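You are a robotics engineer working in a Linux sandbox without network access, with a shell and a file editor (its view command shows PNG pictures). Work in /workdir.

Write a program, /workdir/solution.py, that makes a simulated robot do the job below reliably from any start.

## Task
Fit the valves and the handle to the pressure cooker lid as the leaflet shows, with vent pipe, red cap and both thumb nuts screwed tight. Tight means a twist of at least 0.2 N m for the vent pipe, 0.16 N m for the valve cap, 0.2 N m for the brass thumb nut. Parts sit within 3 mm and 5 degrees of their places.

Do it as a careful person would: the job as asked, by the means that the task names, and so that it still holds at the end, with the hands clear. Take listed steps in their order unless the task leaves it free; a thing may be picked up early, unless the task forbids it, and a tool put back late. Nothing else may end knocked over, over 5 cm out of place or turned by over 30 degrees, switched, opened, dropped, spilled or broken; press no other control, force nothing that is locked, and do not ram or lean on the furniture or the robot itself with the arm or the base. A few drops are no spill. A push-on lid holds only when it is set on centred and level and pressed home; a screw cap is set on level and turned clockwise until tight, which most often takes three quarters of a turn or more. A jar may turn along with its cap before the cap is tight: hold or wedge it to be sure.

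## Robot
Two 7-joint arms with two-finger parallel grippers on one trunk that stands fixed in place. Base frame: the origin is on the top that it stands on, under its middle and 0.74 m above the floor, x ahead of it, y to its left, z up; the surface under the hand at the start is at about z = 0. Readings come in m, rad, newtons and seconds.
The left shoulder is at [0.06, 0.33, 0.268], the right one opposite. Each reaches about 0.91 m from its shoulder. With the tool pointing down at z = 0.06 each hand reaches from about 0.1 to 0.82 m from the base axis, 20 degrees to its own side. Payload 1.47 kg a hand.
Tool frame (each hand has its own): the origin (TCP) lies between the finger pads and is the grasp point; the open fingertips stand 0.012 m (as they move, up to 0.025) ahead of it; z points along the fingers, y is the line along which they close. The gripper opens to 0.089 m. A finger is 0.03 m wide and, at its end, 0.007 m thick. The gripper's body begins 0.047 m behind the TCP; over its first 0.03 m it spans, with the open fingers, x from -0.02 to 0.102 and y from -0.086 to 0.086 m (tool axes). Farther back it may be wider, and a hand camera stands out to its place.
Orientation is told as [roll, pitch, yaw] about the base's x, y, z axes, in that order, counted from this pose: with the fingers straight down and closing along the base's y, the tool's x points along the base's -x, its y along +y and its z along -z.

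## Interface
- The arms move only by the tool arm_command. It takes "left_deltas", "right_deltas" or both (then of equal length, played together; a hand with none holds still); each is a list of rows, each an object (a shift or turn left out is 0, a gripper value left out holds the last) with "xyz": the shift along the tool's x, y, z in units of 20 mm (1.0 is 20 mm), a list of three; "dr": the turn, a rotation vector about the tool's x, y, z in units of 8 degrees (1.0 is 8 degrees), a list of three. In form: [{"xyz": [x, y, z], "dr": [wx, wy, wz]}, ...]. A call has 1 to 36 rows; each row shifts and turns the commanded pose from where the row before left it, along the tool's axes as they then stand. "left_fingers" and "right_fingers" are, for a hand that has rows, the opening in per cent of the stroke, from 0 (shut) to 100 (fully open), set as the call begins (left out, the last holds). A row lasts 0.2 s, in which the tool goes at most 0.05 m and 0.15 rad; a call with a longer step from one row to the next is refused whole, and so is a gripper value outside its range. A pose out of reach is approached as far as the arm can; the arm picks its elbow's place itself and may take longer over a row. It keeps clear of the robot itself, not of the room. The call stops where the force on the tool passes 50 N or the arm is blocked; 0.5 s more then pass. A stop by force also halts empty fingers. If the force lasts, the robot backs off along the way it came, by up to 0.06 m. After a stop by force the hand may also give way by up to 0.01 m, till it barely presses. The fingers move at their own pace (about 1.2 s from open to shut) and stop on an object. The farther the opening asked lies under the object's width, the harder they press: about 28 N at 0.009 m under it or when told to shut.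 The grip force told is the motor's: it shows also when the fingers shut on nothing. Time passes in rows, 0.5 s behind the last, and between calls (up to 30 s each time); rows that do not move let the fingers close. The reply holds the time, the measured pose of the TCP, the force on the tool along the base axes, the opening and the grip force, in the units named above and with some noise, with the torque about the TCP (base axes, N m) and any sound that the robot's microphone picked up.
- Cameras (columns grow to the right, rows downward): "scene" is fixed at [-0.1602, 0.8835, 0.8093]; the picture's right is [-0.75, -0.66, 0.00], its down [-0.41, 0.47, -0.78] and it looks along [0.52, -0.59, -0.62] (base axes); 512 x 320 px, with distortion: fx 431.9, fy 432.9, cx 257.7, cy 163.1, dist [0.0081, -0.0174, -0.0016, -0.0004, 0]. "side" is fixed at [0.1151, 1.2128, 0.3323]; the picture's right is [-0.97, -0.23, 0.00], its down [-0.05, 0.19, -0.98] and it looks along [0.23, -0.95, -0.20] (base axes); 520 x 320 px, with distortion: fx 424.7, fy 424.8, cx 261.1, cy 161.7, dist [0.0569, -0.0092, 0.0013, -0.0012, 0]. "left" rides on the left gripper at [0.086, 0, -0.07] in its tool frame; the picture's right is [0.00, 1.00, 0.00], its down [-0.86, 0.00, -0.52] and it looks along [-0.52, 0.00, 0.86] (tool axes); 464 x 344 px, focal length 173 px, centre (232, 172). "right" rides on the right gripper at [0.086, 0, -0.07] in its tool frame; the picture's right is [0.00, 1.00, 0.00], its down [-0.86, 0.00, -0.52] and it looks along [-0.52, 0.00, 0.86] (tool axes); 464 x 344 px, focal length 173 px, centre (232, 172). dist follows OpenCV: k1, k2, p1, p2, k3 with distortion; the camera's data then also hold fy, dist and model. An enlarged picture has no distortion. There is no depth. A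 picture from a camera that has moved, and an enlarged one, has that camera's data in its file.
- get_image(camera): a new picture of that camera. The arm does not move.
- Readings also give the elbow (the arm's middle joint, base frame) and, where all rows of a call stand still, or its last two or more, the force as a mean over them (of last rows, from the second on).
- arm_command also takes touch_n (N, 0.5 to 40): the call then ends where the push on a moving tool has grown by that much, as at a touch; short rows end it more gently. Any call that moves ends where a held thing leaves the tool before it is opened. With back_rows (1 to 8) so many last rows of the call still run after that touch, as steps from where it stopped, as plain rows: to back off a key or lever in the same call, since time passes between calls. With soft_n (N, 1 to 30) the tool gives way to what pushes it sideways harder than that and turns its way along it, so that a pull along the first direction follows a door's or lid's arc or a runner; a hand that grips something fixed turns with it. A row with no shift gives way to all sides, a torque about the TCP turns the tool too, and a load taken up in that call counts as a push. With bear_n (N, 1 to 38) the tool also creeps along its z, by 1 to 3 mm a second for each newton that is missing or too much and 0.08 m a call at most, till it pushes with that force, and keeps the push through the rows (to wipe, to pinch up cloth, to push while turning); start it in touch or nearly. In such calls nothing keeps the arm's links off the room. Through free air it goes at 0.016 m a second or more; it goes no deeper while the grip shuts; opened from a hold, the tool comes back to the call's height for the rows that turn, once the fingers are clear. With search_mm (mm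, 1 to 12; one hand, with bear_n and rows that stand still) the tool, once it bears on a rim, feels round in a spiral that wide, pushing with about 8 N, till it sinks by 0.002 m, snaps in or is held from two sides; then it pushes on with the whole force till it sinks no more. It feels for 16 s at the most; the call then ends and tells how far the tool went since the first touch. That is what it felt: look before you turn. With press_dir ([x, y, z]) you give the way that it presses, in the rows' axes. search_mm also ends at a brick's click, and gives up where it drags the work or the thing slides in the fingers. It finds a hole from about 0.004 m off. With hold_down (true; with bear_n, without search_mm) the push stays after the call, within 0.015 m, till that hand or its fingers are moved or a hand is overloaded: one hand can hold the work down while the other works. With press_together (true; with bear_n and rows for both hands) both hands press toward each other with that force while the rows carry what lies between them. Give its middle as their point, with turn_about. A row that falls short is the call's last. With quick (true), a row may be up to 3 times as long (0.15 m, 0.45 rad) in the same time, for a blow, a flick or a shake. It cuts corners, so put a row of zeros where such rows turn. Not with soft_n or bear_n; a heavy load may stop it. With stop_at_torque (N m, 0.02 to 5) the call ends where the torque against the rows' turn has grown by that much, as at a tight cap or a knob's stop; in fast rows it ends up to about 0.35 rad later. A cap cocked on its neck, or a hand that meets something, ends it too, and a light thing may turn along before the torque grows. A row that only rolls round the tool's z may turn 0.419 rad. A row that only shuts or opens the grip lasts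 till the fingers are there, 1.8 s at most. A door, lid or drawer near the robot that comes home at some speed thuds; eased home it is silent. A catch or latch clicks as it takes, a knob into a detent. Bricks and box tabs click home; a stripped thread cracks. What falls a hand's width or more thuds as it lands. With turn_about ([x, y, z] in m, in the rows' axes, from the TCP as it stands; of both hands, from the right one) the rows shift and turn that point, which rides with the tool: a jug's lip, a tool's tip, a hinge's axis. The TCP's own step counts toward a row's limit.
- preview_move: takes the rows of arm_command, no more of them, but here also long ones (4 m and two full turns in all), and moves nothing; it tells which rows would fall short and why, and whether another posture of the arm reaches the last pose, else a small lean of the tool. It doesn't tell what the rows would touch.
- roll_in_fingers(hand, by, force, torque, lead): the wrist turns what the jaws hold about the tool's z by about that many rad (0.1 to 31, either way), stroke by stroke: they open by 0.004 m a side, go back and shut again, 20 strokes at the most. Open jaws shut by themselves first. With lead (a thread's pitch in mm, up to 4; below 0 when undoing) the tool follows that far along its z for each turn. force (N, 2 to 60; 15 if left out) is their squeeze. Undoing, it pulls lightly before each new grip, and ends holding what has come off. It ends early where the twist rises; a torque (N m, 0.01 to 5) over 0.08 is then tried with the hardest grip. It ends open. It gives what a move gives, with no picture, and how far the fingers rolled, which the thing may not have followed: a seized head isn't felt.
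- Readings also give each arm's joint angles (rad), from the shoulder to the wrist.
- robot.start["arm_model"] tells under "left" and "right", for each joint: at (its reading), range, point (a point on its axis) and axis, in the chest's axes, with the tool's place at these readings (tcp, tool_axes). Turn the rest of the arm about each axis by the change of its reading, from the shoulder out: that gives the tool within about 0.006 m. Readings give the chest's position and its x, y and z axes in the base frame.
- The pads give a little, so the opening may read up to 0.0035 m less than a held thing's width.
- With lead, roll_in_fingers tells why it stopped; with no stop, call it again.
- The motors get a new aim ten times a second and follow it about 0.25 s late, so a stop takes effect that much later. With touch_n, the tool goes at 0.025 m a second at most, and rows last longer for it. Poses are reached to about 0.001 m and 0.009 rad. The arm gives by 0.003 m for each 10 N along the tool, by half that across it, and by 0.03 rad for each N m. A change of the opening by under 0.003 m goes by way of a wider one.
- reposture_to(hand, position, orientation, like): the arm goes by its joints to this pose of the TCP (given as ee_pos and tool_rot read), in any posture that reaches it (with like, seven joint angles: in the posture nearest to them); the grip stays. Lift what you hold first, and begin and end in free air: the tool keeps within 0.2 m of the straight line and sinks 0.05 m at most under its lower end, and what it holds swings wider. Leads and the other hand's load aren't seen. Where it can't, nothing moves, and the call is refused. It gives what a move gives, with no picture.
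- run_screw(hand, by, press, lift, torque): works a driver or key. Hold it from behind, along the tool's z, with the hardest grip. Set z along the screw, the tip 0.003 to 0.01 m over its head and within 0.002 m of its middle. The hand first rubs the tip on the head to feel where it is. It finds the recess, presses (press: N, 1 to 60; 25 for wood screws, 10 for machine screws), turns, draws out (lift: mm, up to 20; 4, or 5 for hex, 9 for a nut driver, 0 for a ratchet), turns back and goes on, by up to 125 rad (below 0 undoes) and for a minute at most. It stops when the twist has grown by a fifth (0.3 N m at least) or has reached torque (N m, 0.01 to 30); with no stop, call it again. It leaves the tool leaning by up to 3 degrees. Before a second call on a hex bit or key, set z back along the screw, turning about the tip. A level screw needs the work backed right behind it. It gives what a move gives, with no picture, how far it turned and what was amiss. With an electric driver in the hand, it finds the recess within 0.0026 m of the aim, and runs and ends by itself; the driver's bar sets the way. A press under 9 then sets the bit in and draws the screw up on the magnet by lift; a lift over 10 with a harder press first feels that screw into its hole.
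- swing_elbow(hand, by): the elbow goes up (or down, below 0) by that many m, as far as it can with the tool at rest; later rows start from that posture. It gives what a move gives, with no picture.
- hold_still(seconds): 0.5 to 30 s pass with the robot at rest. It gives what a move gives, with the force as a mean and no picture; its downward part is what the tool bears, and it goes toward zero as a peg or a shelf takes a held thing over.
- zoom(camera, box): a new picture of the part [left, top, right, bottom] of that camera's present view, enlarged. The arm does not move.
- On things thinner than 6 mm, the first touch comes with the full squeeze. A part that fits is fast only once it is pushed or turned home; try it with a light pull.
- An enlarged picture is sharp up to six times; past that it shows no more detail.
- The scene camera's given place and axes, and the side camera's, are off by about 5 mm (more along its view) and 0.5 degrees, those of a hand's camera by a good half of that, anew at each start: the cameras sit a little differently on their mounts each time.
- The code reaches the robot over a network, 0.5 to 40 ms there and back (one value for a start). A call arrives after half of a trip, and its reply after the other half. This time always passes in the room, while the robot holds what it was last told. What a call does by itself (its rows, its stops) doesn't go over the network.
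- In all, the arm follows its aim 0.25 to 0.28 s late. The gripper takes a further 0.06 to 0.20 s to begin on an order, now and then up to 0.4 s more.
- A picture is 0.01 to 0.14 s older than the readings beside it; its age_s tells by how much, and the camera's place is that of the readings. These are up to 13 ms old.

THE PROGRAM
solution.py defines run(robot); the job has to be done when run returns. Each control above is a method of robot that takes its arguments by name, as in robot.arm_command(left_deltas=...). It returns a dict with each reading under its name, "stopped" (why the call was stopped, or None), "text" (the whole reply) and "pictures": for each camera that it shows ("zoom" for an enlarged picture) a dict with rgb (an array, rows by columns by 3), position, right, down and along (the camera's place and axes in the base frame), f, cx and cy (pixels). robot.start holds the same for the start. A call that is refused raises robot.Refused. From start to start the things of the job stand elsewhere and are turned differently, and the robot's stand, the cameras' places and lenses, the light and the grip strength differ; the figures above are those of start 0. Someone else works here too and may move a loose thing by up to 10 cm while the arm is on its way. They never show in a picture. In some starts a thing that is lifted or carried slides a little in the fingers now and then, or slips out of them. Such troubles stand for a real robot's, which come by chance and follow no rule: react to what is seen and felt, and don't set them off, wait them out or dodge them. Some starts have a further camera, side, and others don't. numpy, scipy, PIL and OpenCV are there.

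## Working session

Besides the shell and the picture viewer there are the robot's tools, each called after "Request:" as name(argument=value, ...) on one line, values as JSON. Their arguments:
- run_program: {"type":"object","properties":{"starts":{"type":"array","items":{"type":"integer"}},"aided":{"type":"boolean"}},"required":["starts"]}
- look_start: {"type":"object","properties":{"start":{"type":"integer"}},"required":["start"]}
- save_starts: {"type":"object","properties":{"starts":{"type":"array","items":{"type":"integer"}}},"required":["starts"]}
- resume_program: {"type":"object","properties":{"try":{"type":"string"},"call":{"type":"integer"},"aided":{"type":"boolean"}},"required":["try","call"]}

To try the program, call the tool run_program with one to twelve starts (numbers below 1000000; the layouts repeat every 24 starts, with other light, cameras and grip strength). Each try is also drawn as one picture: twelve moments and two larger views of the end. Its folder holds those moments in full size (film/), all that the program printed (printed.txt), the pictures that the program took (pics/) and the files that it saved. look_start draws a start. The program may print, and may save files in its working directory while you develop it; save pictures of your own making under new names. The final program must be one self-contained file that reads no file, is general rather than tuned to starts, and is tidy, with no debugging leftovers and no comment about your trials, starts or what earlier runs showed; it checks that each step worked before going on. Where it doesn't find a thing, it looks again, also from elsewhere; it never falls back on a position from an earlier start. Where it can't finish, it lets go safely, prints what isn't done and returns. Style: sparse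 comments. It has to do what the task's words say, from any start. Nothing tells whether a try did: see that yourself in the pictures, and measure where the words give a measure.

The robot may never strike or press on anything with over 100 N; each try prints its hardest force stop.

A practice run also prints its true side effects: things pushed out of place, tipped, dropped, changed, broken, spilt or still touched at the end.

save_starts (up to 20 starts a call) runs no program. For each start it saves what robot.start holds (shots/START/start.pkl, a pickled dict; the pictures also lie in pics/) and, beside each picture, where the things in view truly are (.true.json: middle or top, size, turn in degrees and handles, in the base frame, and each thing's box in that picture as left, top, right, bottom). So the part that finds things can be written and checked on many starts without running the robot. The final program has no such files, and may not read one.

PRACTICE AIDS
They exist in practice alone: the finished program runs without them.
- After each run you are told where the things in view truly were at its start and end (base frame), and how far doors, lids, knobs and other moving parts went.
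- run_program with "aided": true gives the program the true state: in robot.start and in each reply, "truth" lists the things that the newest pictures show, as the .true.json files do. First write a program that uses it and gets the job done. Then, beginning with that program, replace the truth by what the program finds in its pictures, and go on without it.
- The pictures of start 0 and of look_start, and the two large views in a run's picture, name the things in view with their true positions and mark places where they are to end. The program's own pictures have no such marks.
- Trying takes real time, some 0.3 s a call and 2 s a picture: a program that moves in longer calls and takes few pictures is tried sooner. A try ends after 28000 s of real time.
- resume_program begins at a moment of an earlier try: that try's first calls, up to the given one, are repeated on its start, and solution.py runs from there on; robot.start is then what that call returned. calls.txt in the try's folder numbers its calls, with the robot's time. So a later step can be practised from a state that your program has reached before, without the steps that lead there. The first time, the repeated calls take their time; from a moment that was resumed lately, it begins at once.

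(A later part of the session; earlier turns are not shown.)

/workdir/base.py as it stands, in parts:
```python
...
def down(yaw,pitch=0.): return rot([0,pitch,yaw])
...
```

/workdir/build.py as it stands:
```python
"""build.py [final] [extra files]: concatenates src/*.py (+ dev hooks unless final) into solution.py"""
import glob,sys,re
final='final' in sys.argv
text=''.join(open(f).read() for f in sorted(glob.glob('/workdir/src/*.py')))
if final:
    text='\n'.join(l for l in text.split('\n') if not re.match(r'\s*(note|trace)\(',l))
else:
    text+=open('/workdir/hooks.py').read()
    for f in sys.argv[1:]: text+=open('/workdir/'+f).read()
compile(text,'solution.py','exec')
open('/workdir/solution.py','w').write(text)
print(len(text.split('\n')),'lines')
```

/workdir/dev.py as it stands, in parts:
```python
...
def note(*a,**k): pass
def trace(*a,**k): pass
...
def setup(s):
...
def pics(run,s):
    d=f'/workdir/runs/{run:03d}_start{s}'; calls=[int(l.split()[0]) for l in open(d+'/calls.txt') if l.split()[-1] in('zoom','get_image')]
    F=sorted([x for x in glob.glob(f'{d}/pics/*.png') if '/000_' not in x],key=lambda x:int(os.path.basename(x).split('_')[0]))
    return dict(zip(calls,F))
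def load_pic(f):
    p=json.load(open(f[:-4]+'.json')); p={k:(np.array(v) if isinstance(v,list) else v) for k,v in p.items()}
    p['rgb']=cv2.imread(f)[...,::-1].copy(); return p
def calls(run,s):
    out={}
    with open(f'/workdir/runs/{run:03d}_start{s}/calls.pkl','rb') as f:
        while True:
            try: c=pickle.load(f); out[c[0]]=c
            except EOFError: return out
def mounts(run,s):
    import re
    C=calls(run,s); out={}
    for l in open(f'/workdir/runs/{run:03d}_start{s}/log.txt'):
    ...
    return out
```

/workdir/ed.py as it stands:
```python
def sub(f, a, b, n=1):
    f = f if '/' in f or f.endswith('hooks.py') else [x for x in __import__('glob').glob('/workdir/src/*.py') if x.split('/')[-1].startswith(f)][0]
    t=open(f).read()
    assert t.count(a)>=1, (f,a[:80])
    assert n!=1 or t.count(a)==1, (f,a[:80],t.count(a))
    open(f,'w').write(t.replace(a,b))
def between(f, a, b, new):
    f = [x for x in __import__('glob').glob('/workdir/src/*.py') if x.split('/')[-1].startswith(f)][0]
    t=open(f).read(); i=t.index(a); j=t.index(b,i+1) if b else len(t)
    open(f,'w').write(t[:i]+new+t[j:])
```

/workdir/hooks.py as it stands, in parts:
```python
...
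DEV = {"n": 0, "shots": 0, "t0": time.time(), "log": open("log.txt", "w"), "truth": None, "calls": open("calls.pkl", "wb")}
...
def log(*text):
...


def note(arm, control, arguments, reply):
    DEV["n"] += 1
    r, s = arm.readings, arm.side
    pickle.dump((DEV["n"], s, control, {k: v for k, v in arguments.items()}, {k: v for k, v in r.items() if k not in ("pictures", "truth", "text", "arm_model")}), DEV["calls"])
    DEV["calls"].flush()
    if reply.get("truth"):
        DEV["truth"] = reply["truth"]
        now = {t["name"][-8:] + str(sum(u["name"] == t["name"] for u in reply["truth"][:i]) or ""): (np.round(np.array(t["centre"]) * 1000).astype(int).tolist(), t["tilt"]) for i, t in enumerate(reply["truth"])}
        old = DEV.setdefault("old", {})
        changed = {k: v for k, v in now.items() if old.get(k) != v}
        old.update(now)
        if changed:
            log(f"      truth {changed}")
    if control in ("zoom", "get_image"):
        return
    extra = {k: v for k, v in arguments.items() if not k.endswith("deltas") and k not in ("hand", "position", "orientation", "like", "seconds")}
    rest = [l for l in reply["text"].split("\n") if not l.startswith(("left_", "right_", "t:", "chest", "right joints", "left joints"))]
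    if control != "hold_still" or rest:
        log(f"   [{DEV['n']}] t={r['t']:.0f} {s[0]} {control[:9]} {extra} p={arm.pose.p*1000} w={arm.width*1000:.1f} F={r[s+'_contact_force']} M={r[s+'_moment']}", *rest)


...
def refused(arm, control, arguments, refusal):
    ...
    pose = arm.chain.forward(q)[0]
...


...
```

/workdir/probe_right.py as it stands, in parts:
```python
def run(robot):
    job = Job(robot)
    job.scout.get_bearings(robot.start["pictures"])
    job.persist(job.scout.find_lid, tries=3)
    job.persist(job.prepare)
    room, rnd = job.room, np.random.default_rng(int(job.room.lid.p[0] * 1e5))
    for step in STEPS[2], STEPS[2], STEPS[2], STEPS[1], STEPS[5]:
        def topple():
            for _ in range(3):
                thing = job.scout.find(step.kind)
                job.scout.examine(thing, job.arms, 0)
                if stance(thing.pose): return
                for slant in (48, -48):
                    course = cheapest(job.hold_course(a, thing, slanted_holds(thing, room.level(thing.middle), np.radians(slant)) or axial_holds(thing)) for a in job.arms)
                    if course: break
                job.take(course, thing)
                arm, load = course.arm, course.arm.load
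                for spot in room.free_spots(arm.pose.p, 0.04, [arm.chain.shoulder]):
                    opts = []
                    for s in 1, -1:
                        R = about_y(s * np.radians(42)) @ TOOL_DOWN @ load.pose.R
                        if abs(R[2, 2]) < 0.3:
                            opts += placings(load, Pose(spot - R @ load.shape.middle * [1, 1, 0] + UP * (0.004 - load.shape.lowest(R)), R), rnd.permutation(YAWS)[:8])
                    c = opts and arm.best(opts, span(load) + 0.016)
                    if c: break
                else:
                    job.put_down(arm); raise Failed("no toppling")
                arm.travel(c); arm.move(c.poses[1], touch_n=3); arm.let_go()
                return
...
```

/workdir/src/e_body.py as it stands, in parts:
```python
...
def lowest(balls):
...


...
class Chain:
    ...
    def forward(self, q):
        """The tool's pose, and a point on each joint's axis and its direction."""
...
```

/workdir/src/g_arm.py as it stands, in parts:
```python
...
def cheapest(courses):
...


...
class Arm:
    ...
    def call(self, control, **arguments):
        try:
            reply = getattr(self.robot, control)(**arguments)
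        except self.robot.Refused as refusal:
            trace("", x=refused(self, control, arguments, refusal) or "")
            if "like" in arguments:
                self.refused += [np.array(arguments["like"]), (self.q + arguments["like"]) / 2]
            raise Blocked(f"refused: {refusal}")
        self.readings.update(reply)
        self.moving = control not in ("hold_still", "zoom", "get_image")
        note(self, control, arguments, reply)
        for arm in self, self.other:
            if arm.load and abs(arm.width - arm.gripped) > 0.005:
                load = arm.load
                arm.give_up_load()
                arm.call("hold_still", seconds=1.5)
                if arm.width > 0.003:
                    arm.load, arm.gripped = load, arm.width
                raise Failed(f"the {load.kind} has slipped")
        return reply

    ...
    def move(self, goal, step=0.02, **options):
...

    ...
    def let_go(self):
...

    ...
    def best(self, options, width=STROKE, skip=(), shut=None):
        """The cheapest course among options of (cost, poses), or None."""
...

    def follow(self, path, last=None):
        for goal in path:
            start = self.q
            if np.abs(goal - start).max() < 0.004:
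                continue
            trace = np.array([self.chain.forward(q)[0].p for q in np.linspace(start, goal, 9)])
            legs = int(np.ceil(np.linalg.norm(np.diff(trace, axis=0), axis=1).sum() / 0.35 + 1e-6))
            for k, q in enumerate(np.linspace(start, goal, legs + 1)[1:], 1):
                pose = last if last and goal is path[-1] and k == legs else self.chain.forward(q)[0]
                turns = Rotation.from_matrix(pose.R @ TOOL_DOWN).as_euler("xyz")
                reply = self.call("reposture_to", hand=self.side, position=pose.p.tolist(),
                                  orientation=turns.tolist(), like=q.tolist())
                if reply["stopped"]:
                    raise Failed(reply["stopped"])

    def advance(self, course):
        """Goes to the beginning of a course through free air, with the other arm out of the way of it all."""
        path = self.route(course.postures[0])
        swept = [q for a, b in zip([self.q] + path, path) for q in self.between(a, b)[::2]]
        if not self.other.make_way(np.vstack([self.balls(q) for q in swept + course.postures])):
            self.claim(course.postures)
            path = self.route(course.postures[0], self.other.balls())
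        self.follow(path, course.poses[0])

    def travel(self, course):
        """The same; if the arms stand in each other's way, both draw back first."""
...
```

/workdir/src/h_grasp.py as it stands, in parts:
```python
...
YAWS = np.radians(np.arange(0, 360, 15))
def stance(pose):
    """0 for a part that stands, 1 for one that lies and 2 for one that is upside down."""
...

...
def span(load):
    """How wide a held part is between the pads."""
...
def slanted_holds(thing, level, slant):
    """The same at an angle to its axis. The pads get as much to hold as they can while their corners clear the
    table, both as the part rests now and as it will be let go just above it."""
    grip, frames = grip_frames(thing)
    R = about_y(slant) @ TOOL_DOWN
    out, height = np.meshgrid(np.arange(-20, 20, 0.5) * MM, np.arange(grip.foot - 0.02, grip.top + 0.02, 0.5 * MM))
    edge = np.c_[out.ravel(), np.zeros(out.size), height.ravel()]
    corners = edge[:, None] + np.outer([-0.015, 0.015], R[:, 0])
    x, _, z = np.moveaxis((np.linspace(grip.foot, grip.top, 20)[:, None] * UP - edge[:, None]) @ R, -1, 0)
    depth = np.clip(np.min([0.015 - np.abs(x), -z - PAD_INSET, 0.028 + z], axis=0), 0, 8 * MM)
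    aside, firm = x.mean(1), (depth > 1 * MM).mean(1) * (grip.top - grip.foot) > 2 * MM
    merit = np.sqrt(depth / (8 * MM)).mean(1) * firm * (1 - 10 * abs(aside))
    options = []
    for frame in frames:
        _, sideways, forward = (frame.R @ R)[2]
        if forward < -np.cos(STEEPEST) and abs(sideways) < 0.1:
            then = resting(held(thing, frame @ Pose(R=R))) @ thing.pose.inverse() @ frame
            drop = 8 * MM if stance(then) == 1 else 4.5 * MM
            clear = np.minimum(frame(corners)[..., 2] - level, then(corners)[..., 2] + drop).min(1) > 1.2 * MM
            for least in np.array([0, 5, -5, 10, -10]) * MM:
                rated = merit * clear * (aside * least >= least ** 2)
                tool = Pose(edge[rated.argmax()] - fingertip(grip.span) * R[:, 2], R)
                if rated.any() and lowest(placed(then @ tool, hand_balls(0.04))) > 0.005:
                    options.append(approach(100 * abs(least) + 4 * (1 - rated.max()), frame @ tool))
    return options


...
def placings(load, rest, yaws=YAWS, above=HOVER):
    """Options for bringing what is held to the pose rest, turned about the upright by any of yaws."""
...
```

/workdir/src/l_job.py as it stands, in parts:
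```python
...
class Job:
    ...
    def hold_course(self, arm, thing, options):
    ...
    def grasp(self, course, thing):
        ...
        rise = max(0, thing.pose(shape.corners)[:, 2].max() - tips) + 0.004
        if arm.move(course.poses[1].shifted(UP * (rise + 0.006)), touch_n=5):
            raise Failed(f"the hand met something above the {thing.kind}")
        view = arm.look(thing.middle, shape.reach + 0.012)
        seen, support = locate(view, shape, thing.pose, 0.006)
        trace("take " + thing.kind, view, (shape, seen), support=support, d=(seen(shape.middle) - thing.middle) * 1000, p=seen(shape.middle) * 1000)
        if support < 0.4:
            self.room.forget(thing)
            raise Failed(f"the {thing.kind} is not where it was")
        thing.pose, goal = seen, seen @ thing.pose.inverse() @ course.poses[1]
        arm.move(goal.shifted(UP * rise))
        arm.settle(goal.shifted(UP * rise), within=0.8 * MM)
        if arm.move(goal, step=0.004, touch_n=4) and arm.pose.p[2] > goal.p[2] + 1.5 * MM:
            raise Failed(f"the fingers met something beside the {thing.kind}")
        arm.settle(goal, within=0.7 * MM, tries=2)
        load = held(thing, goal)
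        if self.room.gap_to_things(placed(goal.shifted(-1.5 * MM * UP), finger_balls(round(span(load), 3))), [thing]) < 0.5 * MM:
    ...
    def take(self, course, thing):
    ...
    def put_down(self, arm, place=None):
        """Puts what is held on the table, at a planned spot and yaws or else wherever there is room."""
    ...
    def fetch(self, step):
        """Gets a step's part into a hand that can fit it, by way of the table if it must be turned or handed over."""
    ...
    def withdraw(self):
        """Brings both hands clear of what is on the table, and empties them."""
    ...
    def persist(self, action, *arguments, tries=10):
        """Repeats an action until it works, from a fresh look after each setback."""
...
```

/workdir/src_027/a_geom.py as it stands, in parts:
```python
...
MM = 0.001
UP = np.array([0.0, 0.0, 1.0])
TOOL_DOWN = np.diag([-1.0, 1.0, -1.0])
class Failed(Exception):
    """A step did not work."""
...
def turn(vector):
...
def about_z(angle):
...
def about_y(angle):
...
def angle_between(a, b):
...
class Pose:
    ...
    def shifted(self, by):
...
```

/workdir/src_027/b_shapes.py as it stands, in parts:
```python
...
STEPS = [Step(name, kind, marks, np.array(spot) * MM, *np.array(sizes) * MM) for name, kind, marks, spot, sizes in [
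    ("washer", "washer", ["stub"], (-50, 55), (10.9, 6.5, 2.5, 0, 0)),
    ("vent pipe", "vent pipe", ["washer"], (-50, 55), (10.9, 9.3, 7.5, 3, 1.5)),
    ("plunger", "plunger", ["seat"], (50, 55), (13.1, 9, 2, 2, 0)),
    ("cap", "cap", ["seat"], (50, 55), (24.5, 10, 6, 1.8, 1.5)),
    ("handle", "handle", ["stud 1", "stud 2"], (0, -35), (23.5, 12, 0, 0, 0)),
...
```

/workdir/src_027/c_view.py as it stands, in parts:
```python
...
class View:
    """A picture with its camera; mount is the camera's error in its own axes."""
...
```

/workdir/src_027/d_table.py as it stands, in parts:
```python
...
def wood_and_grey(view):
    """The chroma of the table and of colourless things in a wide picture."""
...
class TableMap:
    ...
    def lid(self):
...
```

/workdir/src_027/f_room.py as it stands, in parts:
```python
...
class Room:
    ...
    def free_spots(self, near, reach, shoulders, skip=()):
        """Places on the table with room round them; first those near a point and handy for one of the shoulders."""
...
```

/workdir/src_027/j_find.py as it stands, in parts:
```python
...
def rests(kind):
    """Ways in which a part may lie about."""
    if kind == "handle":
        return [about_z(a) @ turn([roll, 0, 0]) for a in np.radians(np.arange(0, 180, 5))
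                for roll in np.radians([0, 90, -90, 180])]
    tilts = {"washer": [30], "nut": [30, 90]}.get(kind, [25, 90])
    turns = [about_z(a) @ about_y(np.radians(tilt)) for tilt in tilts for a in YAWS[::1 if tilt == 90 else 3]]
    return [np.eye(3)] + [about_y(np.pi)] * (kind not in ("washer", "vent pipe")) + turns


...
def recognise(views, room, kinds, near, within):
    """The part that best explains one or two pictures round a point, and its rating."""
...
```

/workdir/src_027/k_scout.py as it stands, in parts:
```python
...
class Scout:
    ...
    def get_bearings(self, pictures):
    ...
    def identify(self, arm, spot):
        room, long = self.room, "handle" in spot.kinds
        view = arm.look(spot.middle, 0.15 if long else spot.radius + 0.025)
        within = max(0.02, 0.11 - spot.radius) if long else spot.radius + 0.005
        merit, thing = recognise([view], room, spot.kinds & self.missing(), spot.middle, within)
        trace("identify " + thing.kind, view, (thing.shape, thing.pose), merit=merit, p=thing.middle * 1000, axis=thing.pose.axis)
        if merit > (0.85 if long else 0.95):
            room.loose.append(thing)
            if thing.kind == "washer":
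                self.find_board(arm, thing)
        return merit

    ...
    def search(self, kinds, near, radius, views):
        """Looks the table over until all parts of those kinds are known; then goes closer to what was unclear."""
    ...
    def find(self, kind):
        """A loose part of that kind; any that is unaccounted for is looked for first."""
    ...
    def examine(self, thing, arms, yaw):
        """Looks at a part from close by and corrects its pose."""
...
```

```bash
cd /workdir
cat > /tmp/e1.py <<'E'
from ed import *
sub('g','''            trace("", x=refused(self, control, arguments, refusal) or "")
            if "like" in arguments:
                self.refused += [np.array(arguments["like"]), (self.q + arguments["like"]) / 2]
''','''            note(self, control, arguments, refusal)
''')
between('g','    def follow(self','    def advance(','''    def reposture(self, q, pose=None, halvings=2):
        """A joint move; in shorter parts if the robot refuses it whole."""
        pose = pose or self.chain.forward(q)[0]
        turns = Rotation.from_matrix(pose.R @ TOOL_DOWN).as_euler("xyz")
        try:
            stopped = self.call("reposture_to", hand=self.side, position=pose.p.tolist(), orientation=turns.tolist(),
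                                like=q.tolist())["stopped"]
        except Blocked:
            if not halvings:
                self.refused.append(q)
                raise
            self.reposture((self.q + q) / 2, None, halvings - 1)
            return self.reposture(q, pose, halvings - 1)
        if stopped:
            raise Failed(stopped)

    def follow(self, path, last=None):
        for goal in path:
            start = self.q
            if np.abs(goal - start).max() < 0.004:
                continue
            track = np.array([self.chain.forward(q)[0].p for q in np.linspace(start, goal, 9)])
            legs = int(np.ceil(np.linalg.norm(np.diff(track, axis=0), axis=1).sum() / 0.35 + 1e-6))
            for k, q in enumerate(np.linspace(start, goal, legs + 1)[1:], 1):
                self.reposture(q, last if goal is path[-1] and k == legs else None)

''')
sub('j','''    tilts = {"washer": [30], "nut": [30, 90]}.get(kind, [25, 90])
    turns = [about_z(a) @ about_y(np.radians(tilt)) for tilt in tilts for a in YAWS[::1 if tilt == 90 else 3]]''','''    tilts = {"washer": [30], "nut": [30, 90], "vent pipe": [25, 90, 114]}.get(kind, [25, 90])
    turns = [about_z(a) @ about_y(np.radians(tilt)) for tilt in tilts for a in YAWS[::1 if tilt >= 90 else 3]]''')
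sub('h','drop = 8 * MM if stance(then) == 1','drop = 12 * MM if stance(then) == 1')
sub('k_s','if merit > (0.85 if long else 0.95):','if merit > max(0.8, (0.85 if long else 0.95) - 0.05 * arm.setbacks):')
s=open('hooks.py').read()
s=s.replace('''def note(arm, control, arguments, reply):
''','''def note(arm, control, arguments, reply):
    if isinstance(reply, Exception):
        return refused(arm, control, arguments, reply)
''')
open('hooks.py','w').write(s)
E
PYTHONPATH=. python3 /tmp/e1.py && python3 t18.py | tail -14
cat > t22.py <<'E'
from dev import *
for s,ns,near in (60,(402,406,409,412,427,434,445,469,485,500),(0.542,-0.338,0.01)),(64,None,(0.669,-0.445,0.01)):
    room,arms=setup(s%24); F=pics(29,s); M=mounts(29,s); C=calls(29,s); room.loose=[]
    if ns is None:
        import re
        ns=[int(l.split(']')[0][2:]) for l in open(f'runs/029_start{s}/log.txt') if 'identify vent' in l and abs(float(re.search(r'p=\[ *([-\d.]+)',l)[1])-669)<25 and int(l.split(']')[0][2:])>418][:8]
    p0=json.load(open(f'runs/029_start{s}/pics/000_left.json'))
    for n in ns:
        side=C[n][1]; v=View(load_pic(F[n]),M.get(side,Pose())); v.wood,v.grey=wood_and_grey(View(load_pic(f'runs/029_start{s}/pics/000_{side}.png')))
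        m,t=recognise([v],room,['vent pipe','weight'],np.array(near),0.025)
        print(s,n,round(m,2),t.kind,t.middle*1000,np.degrees(angle_between(t.pose.axis,UP)).round())
E
python3 t22.py
```

```text
plunger 2
    50:4.9(-1,1.4)
    48:4.9 36:3.5 24:3.1 12:2.6 12:2.6 24:3.1 36:3.5 48:4.9 36:3.5 24:3.1 12:2.6 0:1.6 12:2.6 24:3.1 36:3.5
vent pipe 1
   
    12:0.6 0:0.0 12:0.4 24:1.0 36:1.8 48:2.3 48:2.3 36:1.8 24:1.0 12:0.4 0:0.0 12:0.6 24:1.3 0:3.5
cap 2
    50:5.3(11,1.3) 50:2.2(1,1.3) 40:2.0(-0,1.1)
    48:2.2 36:2.0 24:1.7 12:1.3 12:1.3 24:1.7 36:2.0 48:5.0 48:2.2 36:2.0 24:1.7 12:1.3 0:0.9 12:1.3 24:1.7 36:2.0 48:5.0
weight 2
    50:4.7(7,0.9) 50:1.8(-2,6.4) 40:1.5(1,6.1)
    48:1.7 36:1.4 24:1.1 12:0.7 12:0.7 24:1.1 36:1.4 48:4.6 48:1.7 36:1.4 24:1.1 12:0.7 0:0.3 12:0.7 24:1.1 36:1.4 48:4.6
vent pipe 0
    36:3.5 24:3.1 12:2.5 0:1.6 12:2.5 24:3.1 36:3.5 48:3.7
60 402 0.99 vent pipe [ 542.399 -338.009   10.19 ] 112.0
60 406 1.03 vent pipe [ 543.525 -338.926   10.058] 113.0
60 409 0.97 vent pipe [ 542.879 -337.115    9.805] 115.0
60 412 1.03 vent pipe [ 542.946 -337.759    9.832] 114.0
60 427 1.11 vent pipe [ 543.467 -337.867   10.382] 111.0
60 434 0.94 vent pipe [ 543.291 -337.833    9.805] 114.0
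60 445 0.99 vent pipe [ 542.832 -337.487   10.088] 113.0
60 469 0.91 vent pipe [ 542.737 -341.59    13.3  ] 90.0
60 485 0.95 vent pipe [ 543.907 -338.773    9.808] 114.0
60 500 1.17 vent pipe [ 543.242 -338.28    10.323] 116.0
64 432 0.99 vent pipe [ 668.301 -444.858   10.037] 115.0
64 437 0.97 vent pipe [ 668.767 -445.087    9.928] 115.0
64 441 0.99 vent pipe [ 668.187 -445.459    9.773] 114.0
64 444 1.0 vent pipe [ 668.506 -445.027   10.028] 115.0
64 469 1.01 vent pipe [ 668.5   -444.672    9.996] 113.0
64 473 1.01 vent pipe [ 668.925 -445.725   10.338] 111.0
64 485 1.1 vent pipe [ 668.423 -444.783   10.042] 113.0
64 488 0.94 vent pipe [ 668.919 -444.974   10.45 ] 111.0
```

```bash
cd /workdir && for f in runs/02[0-9]_*/log.txt; do grep -E "truth|is not where" $f | awk -v f=$f '/truth/{a=b;b=$0} /is not where/{print f, $0, substr(a,12,60), "->", substr(b,12,70)}'; done | sed 's/runs.//; s/.log.txt//; s/SETBACK why=the//; s/is not where it was//; s/ \+/ /g' | cut -c1-180
```

```text
020_start0 [89] stub {'e washer': ([224, -54, 89], 0)} -> {'e washer': ([331, 145, 80], 0)}
021_start0 [415] nut {'d handle': ([416, 198, 88], 0)} -> {'d handle': ([418, 198, 61], 0)}
021_start0 [503] nut {'d handle': ([418, 199, 61], 0), 'humb nut1': ([424, 113, -> {'d handle': ([418, 198, 61], 0), 'humb nut1': ([424, 112, 51], 0)}
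021_start1 [114] vent pipe {'e washer': ([380, -315, 38], 0)} -> {'ent pipe': ([587, -250, 20], 0)}
021_start15 [317] handle {'alve cap': ([333, -190, 54], 0)} -> {'d handle': ([362, 49, 25], 0)}
021_start19 [330] nut {'d handle': ([386, 257, 88], 0)} -> {'d handle': ([386, 257, 61], 0)}
021_start19 [414] nut {'humb nut1': ([386, 171, 52], 0)} -> {'e washer': ([296, 207, 38], 0), 'd handle': ([387, 257, 61], 0), 'h
021_start19 [433] nut {'humb nut1': ([386, 171, 52], 0)} -> {'e washer': ([296, 207, 38], 0), 'd handle': ([387, 257, 61], 0), 'h
021_start19 [452] nut {'humb nut1': ([386, 171, 52], 0)} -> {'e washer': ([296, 207, 38], 0), 'd handle': ([387, 257, 61], 0), 'h
021_start19 [471] nut {'humb nut1': ([386, 171, 52], 0)} -> {'e washer': ([296, 207, 38], 0), 'd handle': ([387, 257, 61], 0), 'h
021_start19 [490] nut {'humb nut1': ([386, 171, 52], 0)} -> {'e washer': ([296, 207, 38], 0), 'd handle': ([387, 257, 61], 0), 'h
021_start19 [509] nut {'humb nut1': ([386, 171, 52], 0)} -> {'e washer': ([296, 207, 38], 0), 'd handle': ([387, 257, 61], 0), 'h
021_start22 [127] vent pipe {'e washer': ([229, 175, 38], 0)} -> {'ent pipe': ([135, -223, 20], 0)}
021_start23 [438] nut {'d handle': ([374, -219, 85], 0)} -> {'d handle': ([376, -221, 61], 0)}
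021_start23 [548] nut {'humb nut1': ([436, -284, 52], 0)} -> {'humb nut1': ([436, -284, 51], 0)}
021_start23 [636] nut {'humb nut1': ([436, -284, 52], 0)} -> {'humb nut1': ([436, -284, 51], 0)}
021_start3 [98] washer {'e washer': ([509, -390, 16], 36)} -> {'e washer': ([515, -376, 6], 21)}
021_start3 [118] washer {'e washer': ([515, -376, 6], 21)} -> {'e washer': ([540, -328, 2], 0)}
021_start5 [459] nut {'humb nut': ([297, 32, 52], 0)} -> {'humb nut': ([297, 33, 51], 0)}
021_start5 [483] nut {'humb nut': ([297, 32, 52], 0)} -> {'humb nut': ([297, 33, 51], 0)}
021_start5 [502] nut {'humb nut': ([297, 32, 52], 0)} -> {'humb nut': ([297, 33, 51], 0)}
021_start5 [524] nut {'humb nut': ([297, 32, 52], 0)} -> {'humb nut': ([297, 33, 51], 0)}
021_start5 [547] nut {'humb nut': ([297, 32, 52], 0)} -> {'humb nut': ([297, 33, 51], 0)}
021_start5 [571] nut {'humb nut': ([297, 32, 52], 0)} -> {'humb nut': ([297, 33, 51], 0)}
021_start5 [594] nut {'humb nut': ([297, 32, 52], 0)} -> {'humb nut': ([297, 33, 51], 0)}
021_start7 [320] nut {'oker lid': ([303, -153, 30], 0), 'e washer': ([292, -226, -> {'d handle': ([329, -131, 61], 0)}
021_start7 [420] nut {'e washer': ([292, -226, 38], 0), 'd handle': ([329, -130, -> {'humb nut1': ([385, -196, 51], 0)}
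021_start7 [452] nut {'e washer': ([292, -226, 38], 0), 'd handle': ([329, -130, -> {'humb nut1': ([385, -196, 51], 0)}
021_start7 [483] nut {'e washer': ([292, -226, 38], 0), 'd handle': ([329, -130, -> {'humb nut1': ([385, -196, 51], 0)}
021_start7 [515] nut {'e washer': ([292, -226, 38], 0), 'd handle': ([329, -130, -> {'humb nut1': ([385, -196, 51], 0)}
021_start7 [543] nut {'e washer': ([292, -226, 38], 0), 'd handle': ([329, -130, -> {'humb nut1': ([385, -196, 51], 0)}
021_start7 [573] nut {'e washer': ([292, -226, 38], 0), 'd handle': ([329, -130, -> {'humb nut1': ([385, -196, 51], 0)}
021_start7 [608] nut {'e washer': ([292, -226, 38], 0), 'd handle': ([329, -130, -> {'humb nut1': ([385, -196, 51], 0)}
021_start9 [162] plunger {'oker lid': ([414, -152, 30], 0), 'e washer': ([404, -227, -> {' plunger': ([632, -281, 7], 90)}
021_start9 [210] plunger {' plunger': ([594, -289, 18], 90)} -> {' plunger': ([595, -289, 6], 90)}
021_start9 [233] plunger {' plunger': ([594, -289, 18], 90)} -> {' plunger': ([595, -289, 6], 90)}
021_start9 [257] plunger {' plunger': ([594, -289, 18], 90)} -> {' plunger': ([595, -289, 6], 90)}
021_start9 [277] plunger {' plunger': ([594, -289, 18], 90)} -> {' plunger': ([595, -289, 6], 90)}
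021_start9 [297] plunger {' plunger': ([594, -289, 18], 90)} -> {' plunger': ([595, -289, 6], 90)}
021_start9 [317] plunger {' plunger': ([594, -289, 18], 90)} -> {' plunger': ([595, -289, 6], 90)}
027_start37 [308] nut {'d handle': ([370, -106, 61], 0)} -> {'humb nut1': ([136, -197, 8], 0)}
027_start39 [156] plunger {'ent pipe': ([408, -256, 59], 0)} -> {' plunger': ([599, -151, 7], 90)}
027_start40 [166] plunger {'ent pipe': ([310, -168, 59], 0)} -> {' plunger': ([234, -295, 7], 90)}
027_start40 [327] plunger {' plunger': ([314, -414, 7], 90)} -> {' plunger': ([303, -422, 7], 90)}
029_start50 [180] plunger {' plunger': ([440, -568, 23], 90)} -> {' plunger': ([440, -566, 6], 90)}
029_start57 [263] plunger {' plunger': ([361, 59, 11], 0)} -> {' plunger': ([437, 42, 11], 180)}
029_start60 [124] plunger {' plunger': ([386, 182, 6], 90)} -> {' plunger': ([305, 147, 7], 90)}
029_start64 [209] plunger {' plunger': ([145, -136, 7], 90)} -> {' plunger': ([97, -98, 7], 90)}
029_start68 [213] plunger {' plunger': ([470, -29, 6], 90)} -> {' plunger': ([431, 29, 7], 90)}
```

```bash
cd /workdir && cat > probe_drop.py <<'E'

def run(robot):
    job = Job(robot)
    job.scout.get_bearings(robot.start["pictures"])
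    job.persist(job.scout.find_lid, tries=3)
    job.persist(job.prepare)
    room, rnd = job.room, np.random.default_rng(int(job.room.lid.p[0] * 1e5))
    def place(arm, Rs, lift):
        load = arm.load
        for spot in room.free_spots(arm.pose.p, max(0.05, load.shape.reach), [arm.chain.shoulder]):
            opts = []
            for R in Rs:
                opts += placings(load, Pose(spot - R @ load.shape.middle * [1, 1, 0] + UP * (lift - load.shape.lowest(R)), R), rnd.permutation(YAWS)[:8])
            c = opts and arm.best(opts, span(load) + 0.016)
            if c: break
        else:
            job.put_down(arm); raise Failed("no toppling")
        arm.travel(c); arm.move(c.poses[1].shifted(0.012 * UP), touch_n=3); arm.move(c.poses[1].shifted(-0.003 * UP), step=0.001, touch_n=2); arm.let_go()
    def drop(step):
        arm = job.fetch(step)
        place(arm, [turn([np.radians(a), np.radians(b), 0]) @ TOOL_DOWN @ arm.load.pose.R for a, b in ((0, 50), (0, -50), (50, 0), (-50, 0)) if step.kind != "handle" or a], 0.05)
    def flip(step):
        thing = job.scout.find(step.kind)
        job.scout.examine(thing, job.arms, 0)
        if stance(thing.pose) != 1: return
        course = cheapest(job.hold_course(a, thing, slanted_holds(thing, 0, np.radians(s))) for a in job.arms for s in (130, -130) if slanted_holds(thing, 0, np.radians(s)))
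        if not course: return
        job.take(course, thing)
        load = course.arm.load
        place(course.arm, [R for R in (about_y(np.radians(s)) @ TOOL_DOWN @ load.pose.R for s in (50, -50)) if R[2, 2] < -0.9], 0.0)
    def right(step):
        arm = job.fetch(step)
        trace("RIGHTED", kind=step.kind)
        job.put_down(arm)
    for k in [2] + list(rnd.permutation([1, 3, 4, 5, 7])[:3]):
        step = STEPS[k]
        try:
            trace("=====", step="drop " + step.kind)
            job.persist(drop, step, tries=2)
            if k == 2:
                trace("=====", step="flip " + step.kind)
                job.persist(flip, step, tries=2)
            trace("=====", step="right " + step.kind, now=str(DEV.get("old")))
            job.persist(right, step, tries=4)
        except Failed as e:
            trace("GAVE UP", why=str(e))
            with suppress(Failed): job.withdraw()
E
python3 build.py probe_drop.py && python3 chk.py && (OMP_NUM_THREADS=1 OPENBLAS_NUM_THREADS=1 timeout 500 python3 stress.py s 5 17 23 > st1.txt 2>&1 & OMP_NUM_THREADS=1 OPENBLAS_NUM_THREADS=1 timeout 500 python3 stress.py s 26 37 40 > st2.txt 2>&1; wait; tail -n 12 st1.txt st2.txt | cut -c1-220)
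```

```text
2283 lines
undefined set()
unused set()
attrs? {'Refused', 'format_exc', 'time', 'pitch', 'sits', 'enters', 'meets', 'fun', 'flush', '_replace'}
long [434, 900, 1196, 1568, 1873, 1957, 2172, 2185, 2189, 2197, 2198, 2200, 2205, 2222, 2248, 2253, 2256, 2261, 2265]
==> st1.txt <==
5 ok n=109 207s VENT P; via; CAP; via; SECOND; via
17 ok n=103 187s PLUNGE; via; CAP; via
23 ok n=74 62s FIRST ; via

==> st2.txt <==
26 ok n=89 131s FIRST ; via; SECOND; via
37 ok n=121 198s PLUNGE; via; SECOND; via; blocked; the left arm can't make way; via; blocked; the left arm can't make way; via; blocked
40 ok n=102 116s FIRST ; via
```

Request:
run_program(starts=[49,51,53,54,57,60,62,64,66,69], aided=true)

```text
start 49: the program ran to its end; ended at 959 s after 631 calls; force stops 0; side effects: none; picture: runs/030_start49/film.png
truly, at the start (base frame, m): cooker lid middle [0.383, -0.241, 0.03], turned 135.0 degrees; fibre washer middle [0.529, -0.376, 0.018], turned -45.0 degrees; pressure weight middle [0.369, -0.525, 0.019], turned -145.0 degrees; valve plunger middle [0.647, -0.419, 0.011], turned 41.0 degrees; lid handle middle [0.043, -0.2, 0.025], turned -135.0 degrees; vent pipe middle [0.6, -0.345, 0.02], turned 137.0 degrees; valve cap middle [0.638, -0.287, 0.016], turned 164.0 degrees; brass thumb nut middle [0.197, 0.148, 0.008], turned 130.0 degrees; brass thumb nut middle [0.178, 0.058, 0.008], turned -83.0 degrees; leaflet middle [0.622, 0.023, 0.133], turned -52.0 degrees; valve parts board middle [0.541, -0.428, 0.01], turned -45.0 degrees
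truly, at the end (base frame, m): cooker lid middle [0.383, -0.241, 0.03], turned 135.0 degrees; fibre washer middle [0.529, -0.376, 0.018], turned -45.0 degrees; pressure weight middle [0.52, -0.64, 0.019], turned 0.0 degrees; valve plunger middle [0.46, -0.56, 0.011], turned 59.0 degrees; lid handle middle [0.043, -0.2, 0.025], turned -135.0 degrees; vent pipe middle [0.401, -0.64, 0.02], turned -129.0 degrees; valve cap middle [0.4, -0.46, 0.016], turned -104.0 degrees; brass thumb nut middle [0.197, 0.148, 0.008], turned 130.0 degrees; brass thumb nut middle [0.178, 0.058, 0.008], turned -83.0 degrees; valve parts board middle [0.541, -0.428, 0.01], turned -45.0 degrees

start 51: the program ran to its end; ended at 884 s after 492 calls; force stops 0; side effects: none; picture: runs/030_start51/film.png
truly, at the start (base frame, m): cooker lid middle [0.445, -0.174, 0.03], turned 135.0 degrees; fibre washer middle [0.501, -0.414, 0.018], turned -41.0 degrees; pressure weight middle [0.744, -0.206, 0.019], turned -91.0 degrees; valve plunger middle [0.73, -0.314, 0.011], turned -111.0 degrees; lid handle middle [0.215, 0.011, 0.025], turned -133.0 degrees; vent pipe middle [0.594, -0.379, 0.02], turned -147.0 degrees; valve cap middle [0.683, -0.419, 0.016], turned -55.0 degrees; brass thumb nut middle [0.217, -0.293, 0.008], turned 88.0 degrees; brass thumb nut middle [0.102, 0.022, 0.008], turned -122.0 degrees; leaflet middle [0.604, 0.043, 0.133], turned -45.0 degrees; valve parts board middle [0.516, -0.464, 0.01], turned -41.0 degrees
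truly, at the end (base frame, m): cooker lid middle [0.445, -0.174, 0.03], turned 135.0 degrees; fibre washer middle [0.501, -0.414, 0.018], turned -41.0 degrees; pressure weight middle [0.36, -0.401, 0.019], turned 177.0 degrees; valve plunger middle [0.462, -0.66, 0.011], turned -91.0 degrees; lid handle middle [0.215, 0.011, 0.025], turned -133.0 degrees; vent pipe middle [0.594, -0.379, 0.02], turned -147.0 degrees; valve cap middle [0.38, -0.621, 0.016], turned 3.0 degrees; brass thumb nut middle [0.221, -0.14, 0.008], turned 32.0 degrees; brass thumb nut middle [0.056, -0.044, 0.008], turned -138.0 degrees; valve parts board middle [0.516, -0.464, 0.01], turned -41.0 degrees; leaflet middle [0.604, 0.043, 0.133], turned -45.0 degrees

start 53: the program ran to its end; ended at 1038 s after 585 calls; force stops 0; side effects: none; picture: runs/030_start53/film.png
truly, at the start (base frame, m): cooker lid middle [0.346, 0.112, 0.03], turned 37.0 degrees; fibre washer middle [0.143, -0.115, 0.018], turned -139.0 degrees; pressure weight middle [0.225, -0.092, 0.019], turned -167.0 degrees; valve plunger middle [0.262, -0.131, 0.011], turned 112.0 degrees; lid handle middle [0.591, 0.345, 0.025], turned -72.0 degrees; vent pipe middle [0.088, 0.048, 0.02], turned 153.0 degrees; valve cap middle [0.024, -0.212, 0.014], turned -49.0 degrees; brass thumb nut middle [0.556, 0.208, 0.008], turned -102.0 degrees; brass thumb nut middle [0.171, 0.325, 0.008], turned 125.0 degrees; leaflet middle [0.637, -0.031, 0.133], turned -135.0 degrees; valve parts board middle [0.091, -0.123, 0.01], turned -139.0 degrees
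truly, at the end (base frame, m): cooker lid middle [0.346, 0.112, 0.03], turned 37.0 degrees; fibre washer middle [0.143, -0.115, 0.018], turned -139.0 degrees; pressure weight middle [0.225, -0.092, 0.019], turned -167.0 degrees; valve plunger middle [0.313, -0.201, 0.007], turned -22.0 degrees; lid handle middle [0.602, 0.401, 0.014], turned 1.0 degrees; vent pipe middle [0.32, -0.14, 0.02], turned -127.0 degrees; valve cap middle [0.024, -0.212, 0.014], turned -49.0 degrees; brass thumb nut middle [0.484, 0.321, 0.012], turned -92.0 degrees; brass thumb nut middle [0.362, 0.361, 0.008], turned 79.0 degrees; valve parts board middle [0.091, -0.123, 0.01], turned -139.0 degrees; leaflet middle [0.637, -0.031, 0.133], turned -135.0 degrees

start 54: the program ran to its end; ended at 749 s after 405 calls; force stops 0; side effects: none; picture: runs/030_start54/film.png
truly, at the start (base frame, m): cooker lid middle [0.327, -0.139, 0.03], turned 136.0 degrees; fibre washer middle [0.525, -0.38, 0.018], turned -26.0 degrees; pressure weight middle [0.569, -0.254, 0.019], turned -17.0 degrees; valve plunger middle [0.434, -0.314, 0.011], turned -171.0 degrees; lid handle middle [0.205, 0.056, 0.025], turned 53.0 degrees; vent pipe middle [0.348, -0.492, 0.02], turned 144.0 degrees; valve cap middle [0.464, -0.566, 0.016], turned 36.0 degrees; brass thumb nut middle [-0.006, -0.146, 0.008], turned 75.0 degrees; brass thumb nut middle [0.045, -0.127, 0.008], turned 124.0 degrees; leaflet middle [0.552, 0.032, 0.133], turned -43.0 degrees; valve parts board middle [0.553, -0.424, 0.01], turned -26.0 degrees
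truly, at the end (base frame, m): cooker lid middle [0.327, -0.139, 0.03], turned 136.0 degrees; fibre washer middle [0.525, -0.38, 0.018], turned -26.0 degrees; pressure weight middle [0.569, -0.254, 0.019], turned -17.0 degrees; valve plunger middle [0.401, -0.42, 0.011], turned -153.0 degrees; lid handle middle [0.481, -0.661, 0.025], turned -45.0 degrees; vent pipe middle [0.348, -0.492, 0.02], turned 144.0 degrees; valve cap middle [0.361, -0.359, 0.016], turned -89.0 degrees; brass thumb nut middle [0.328, 0.266, 0.008], turned 57.0 degrees; brass thumb nut middle [0.1, -0.159, 0.008], turned 138.0 degrees; valve parts board middle [0.553, -0.424, 0.01], turned -26.0 degrees; leaflet middle [0.552, 0.032, 0.133], turned -43.0 degrees

start 57: the program ran to its end; ended at 1232 s after 794 calls; force stops 0; side effects: none; picture: runs/030_start57/film.png
truly, at the start (base frame, m): cooker lid middle [0.416, -0.148, 0.03], turned 131.0 degrees; fibre washer middle [0.551, -0.418, 0.018], turned -73.0 degrees; pressure weight middle [0.633, -0.211, 0.019], turned 58.0 degrees; valve plunger middle [0.688, -0.288, 0.011], turned 75.0 degrees; lid handle middle [0.174, 0.03, 0.025], turned -49.0 degrees; vent pipe middle [0.617, -0.284, 0.02], turned -123.0 degrees; valve cap middle [0.26, -0.338, 0.016], turned -121.0 degrees; brass thumb nut middle [0.32, 0.109, 0.008], turned 58.0 degrees; brass thumb nut middle [0.15, -0.071, 0.008], turned 165.0 degrees; valve parts board middle [0.537, -0.47, 0.01], turned -73.0 degrees; leaflet middle [0.632, 0.042, 0.133], turned -47.0 degrees
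truly, at the end (base frame, m): cooker lid middle [0.416, -0.148, 0.03], turned 131.0 degrees; fibre washer middle [0.551, -0.418, 0.018], turned -73.0 degrees; pressure weight middle [0.633, -0.211, 0.019], turned 58.0 degrees; valve plunger middle [0.539, -0.321, 0.011], turned 135.0 degrees; lid handle middle [0.173, 0.029, 0.025], turned -50.0 degrees; vent pipe middle [0.619, -0.301, 0.02], turned -60.0 degrees; valve cap middle [0.285, 0.09, 0.014], turned -80.0 degrees; brass thumb nut middle [0.322, 0.1, 0.008], turned 59.0 degrees; brass thumb nut middle [0.141, -0.134, 0.008], turned -128.0 degrees; leaflet middle [0.632, 0.042, 0.133], turned -47.0 degrees; valve parts board middle [0.537, -0.47, 0.01], turned -73.0 degrees

start 60: the program ran to its end; ended at 850 s after 493 calls; force stops 0; side effects: none; picture: runs/030_start60/film.png
truly, at the start (base frame, m): cooker lid middle [0.394, -0.17, 0.03], turned 133.0 degrees; fibre washer middle [0.626, -0.348, 0.018], turned -51.0 degrees; pressure weight middle [0.662, -0.218, 0.019], turned -95.0 degrees; valve plunger middle [0.399, -0.455, 0.011], turned -80.0 degrees; lid handle middle [0.092, 0.151, 0.025], turned 99.0 degrees; vent pipe middle [0.597, -0.253, 0.02], turned -177.0 degrees; valve cap middle [0.262, -0.307, 0.016], turned 67.0 degrees; brass thumb nut middle [0.294, 0.083, 0.008], turned -86.0 degrees; brass thumb nut middle [0.096, -0.139, 0.008], turned -166.0 degrees; leaflet middle [0.664, 0.003, 0.133], turned -49.0 degrees; valve parts board middle [0.633, -0.401, 0.01], turned -51.0 degrees
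truly, at the end (base frame, m): cooker lid middle [0.394, -0.17, 0.03], turned 133.0 degrees; fibre washer middle [0.626, -0.348, 0.018], turned -51.0 degrees; pressure weight middle [0.398, -0.58, 0.019], turned 45.0 degrees; valve plunger middle [0.48, -0.52, 0.011], turned 34.0 degrees; lid handle middle [0.092, 0.151, 0.025], turned 99.0 degrees; vent pipe middle [0.459, -0.419, 0.02], turned -19.0 degrees; valve cap middle [0.262, -0.307, 0.016], turned 67.0 degrees; brass thumb nut middle [0.3, 0.081, 0.008], turned -86.0 degrees; brass thumb nut middle [0.121, -0.172, 0.008], turned -38.0 degrees; leaflet middle [0.664, 0.003, 0.133], turned -49.0 degrees

start 62: the program ran to its end; ended at 718 s after 402 calls; force stops 0; side effects: none; picture: runs/030_start62/film.png
truly, at the start (base frame, m): cooker lid middle [0.405, -0.138, 0.03], turned 137.0 degrees; fibre washer middle [0.501, -0.409, 0.018], turned -78.0 degrees; pressure weight middle [0.605, -0.214, 0.019], turned 55.0 degrees; valve plunger middle [0.653, -0.467, 0.011], turned -150.0 degrees; lid handle middle [0.131, 0.097, 0.025], turned 120.0 degrees; vent pipe middle [0.713, -0.448, 0.02], turned 43.0 degrees; valve cap middle [0.544, -0.349, 0.016], turned -125.0 degrees; brass thumb nut middle [0.229, -0.327, 0.008], turned 95.0 degrees; brass thumb nut middle [0.186, -0.066, 0.008], turned -17.0 degrees; leaflet middle [0.627, 0.051, 0.133], turned -46.0 degrees; valve parts board middle [0.483, -0.459, 0.01], turned -78.0 degrees
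truly, at the end (base frame, m): cooker lid middle [0.405, -0.138, 0.03], turned 137.0 degrees; fibre washer middle [0.501, -0.409, 0.018], turned -78.0 degrees; pressure weight middle [0.605, -0.213, 0.019], turned 55.0 degrees; valve plunger middle [0.624, -0.39, 0.006], turned -2.0 degrees; lid handle middle [0.158, 0.14, 0.025], turned 75.0 degrees; vent pipe middle [0.621, -0.414, 0.02], turned 33.0 degrees; valve cap middle [0.56, -0.3, 0.016], turned -6.0 degrees; brass thumb nut middle [0.229, -0.327, 0.008], turned 95.0 degrees; brass thumb nut middle [0.186, -0.066, 0.008], turned -17.0 degrees; valve parts board middle [0.483, -0.459, 0.01], turned -78.0 degrees; leaflet middle [0.627, 0.051, 0.133], turned -46.0 degrees

start 64: the program ran to its end; ended at 734 s after 453 calls; force stops 0; side effects: none; picture: runs/030_start64/film.png
truly, at the start (base frame, m): cooker lid middle [0.384, -0.158, 0.03], turned 56.0 degrees; fibre washer middle [0.453, -0.439, 0.018], turned -23.0 degrees; pressure weight middle [0.596, -0.27, 0.019], turned 171.0 degrees; valve plunger middle [0.271, -0.332, 0.011], turned -97.0 degrees; lid handle middle [0.292, 0.058, 0.025], turned 47.0 degrees; vent pipe middle [0.612, -0.418, 0.02], turned -86.0 degrees; valve cap middle [0.666, -0.385, 0.016], turned -84.0 degrees; brass thumb nut middle [0.217, 0.08, 0.008], turned 114.0 degrees; brass thumb nut middle [0.113, 0.026, 0.008], turned -117.0 degrees; leaflet middle [0.609, 0.074, 0.133], turned -46.0 degrees; valve parts board middle [0.484, -0.482, 0.01], turned -23.0 degrees
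truly, at the end (base frame, m): cooker lid middle [0.384, -0.158, 0.03], turned 56.0 degrees; fibre washer middle [0.453, -0.439, 0.018], turned -23.0 degrees; pressure weight middle [0.568, -0.263, 0.015], turned -117.0 degrees; valve plunger middle [0.187, -0.212, 0.007], turned 27.0 degrees; lid handle middle [0.277, 0.239, 0.014], turned 3.0 degrees; vent pipe middle [0.612, -0.418, 0.02], turned -86.0 degrees; valve cap middle [0.666, -0.385, 0.016], turned -84.0 degrees; brass thumb nut middle [0.251, 0.142, 0.012], turned -26.0 degrees; brass thumb nut middle [0.16, -0.08, 0.008], turned -158.0 degrees; valve parts board middle [0.484, -0.482, 0.01], turned -23.0 degrees; leaflet middle [0.609, 0.074, 0.133], turned -46.0 degrees

start 66: the program ran to its end; ended at 978 s after 598 calls; force stops 0; side effects: none; picture: runs/030_start66/film.png
truly, at the start (base frame, m): cooker lid middle [0.329, -0.166, 0.03], turned 135.0 degrees; fibre washer middle [0.48, -0.408, 0.018], turned -73.0 degrees; pressure weight middle [0.52, -0.334, 0.019], turned -93.0 degrees; valve plunger middle [0.471, -0.309, 0.011], turned -7.0 degrees; lid handle middle [0.157, 0.111, 0.025], turned -56.0 degrees; vent pipe middle [0.19, -0.312, 0.02], turned 107.0 degrees; valve cap middle [0.566, -0.244, 0.016], turned -41.0 degrees; brass thumb nut middle [0.114, -0.217, 0.008], turned -138.0 degrees; brass thumb nut middle [0.18, -0.016, 0.008], turned 150.0 degrees; leaflet middle [0.546, 0.018, 0.133], turned -46.0 degrees; valve parts board middle [0.466, -0.459, 0.01], turned -73.0 degrees
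truly, at the end (base frame, m): cooker lid middle [0.329, -0.166, 0.03], turned 135.0 degrees; fibre washer middle [0.48, -0.408, 0.018], turned -73.0 degrees; pressure weight middle [0.52, -0.334, 0.019], turned -93.0 degrees; valve plunger middle [0.459, -0.321, 0.011], turned -45.0 degrees; lid handle middle [0.666, -0.421, 0.014], turned 140.0 degrees; vent pipe middle [0.19, -0.312, 0.02], turned 107.0 degrees; valve cap middle [0.822, -0.296, 0.014], turned 3.0 degrees; brass thumb nut middle [0.541, -0.24, 0.008], turned -33.0 degrees; brass thumb nut middle [0.405, -0.365, 0.012], turned -30.0 degrees; valve parts board middle [0.466, -0.459, 0.01], turned -73.0 degrees; leaflet middle [0.546, 0.018, 0.133], turned -46.0 degrees

start 69: the program ran to its end; ended at 891 s after 505 calls; force stops 0; side effects: none; picture: runs/030_start69/film.png
truly, at the start (base frame, m): cooker lid middle [0.323, -0.117, 0.03], turned -134.0 degrees; fibre washer middle [0.372, -0.368, 0.018], turned -45.0 degrees; pressure weight middle [0.558, -0.19, 0.019], turned -169.0 degrees; valve plunger middle [0.54, -0.281, 0.011], turned 163.0 degrees; lid handle middle [0.08, 0.116, 0.025], turned 111.0 degrees; vent pipe middle [0.581, -0.35, 0.02], turned -161.0 degrees; valve cap middle [0.304, -0.4, 0.024], turned -20.0 degrees; brass thumb nut middle [0.293, 0.155, 0.008], turned -86.0 degrees; brass thumb nut middle [0.218, 0.063, 0.008], turned -50.0 degrees; leaflet middle [0.591, 0.067, 0.133], turned -40.0 degrees; valve parts board middle [0.385, -0.42, 0.01], turned -45.0 degrees
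truly, at the end (base frame, m): cooker lid middle [0.323, -0.117, 0.03], turned -134.0 degrees; fibre washer middle [0.372, -0.368, 0.018], turned -45.0 degrees; pressure weight middle [0.558, -0.126, 0.019], turned -170.0 degrees; valve plunger middle [0.5, -0.281, 0.011], turned 119.0 degrees; lid handle middle [0.26, 0.32, 0.025], turned -120.0 degrees; vent pipe middle [0.599, -0.302, 0.02], turned -180.0 degrees; valve cap middle [0.499, -0.541, 0.016], turned 38.0 degrees; brass thumb nut middle [0.293, 0.155, 0.008], turned -86.0 degrees; brass thumb nut middle [0.218, 0.063, 0.008], turned -50.0 degrees; leaflet middle [0.591, 0.067, 0.133], turned -40.0 degrees
```

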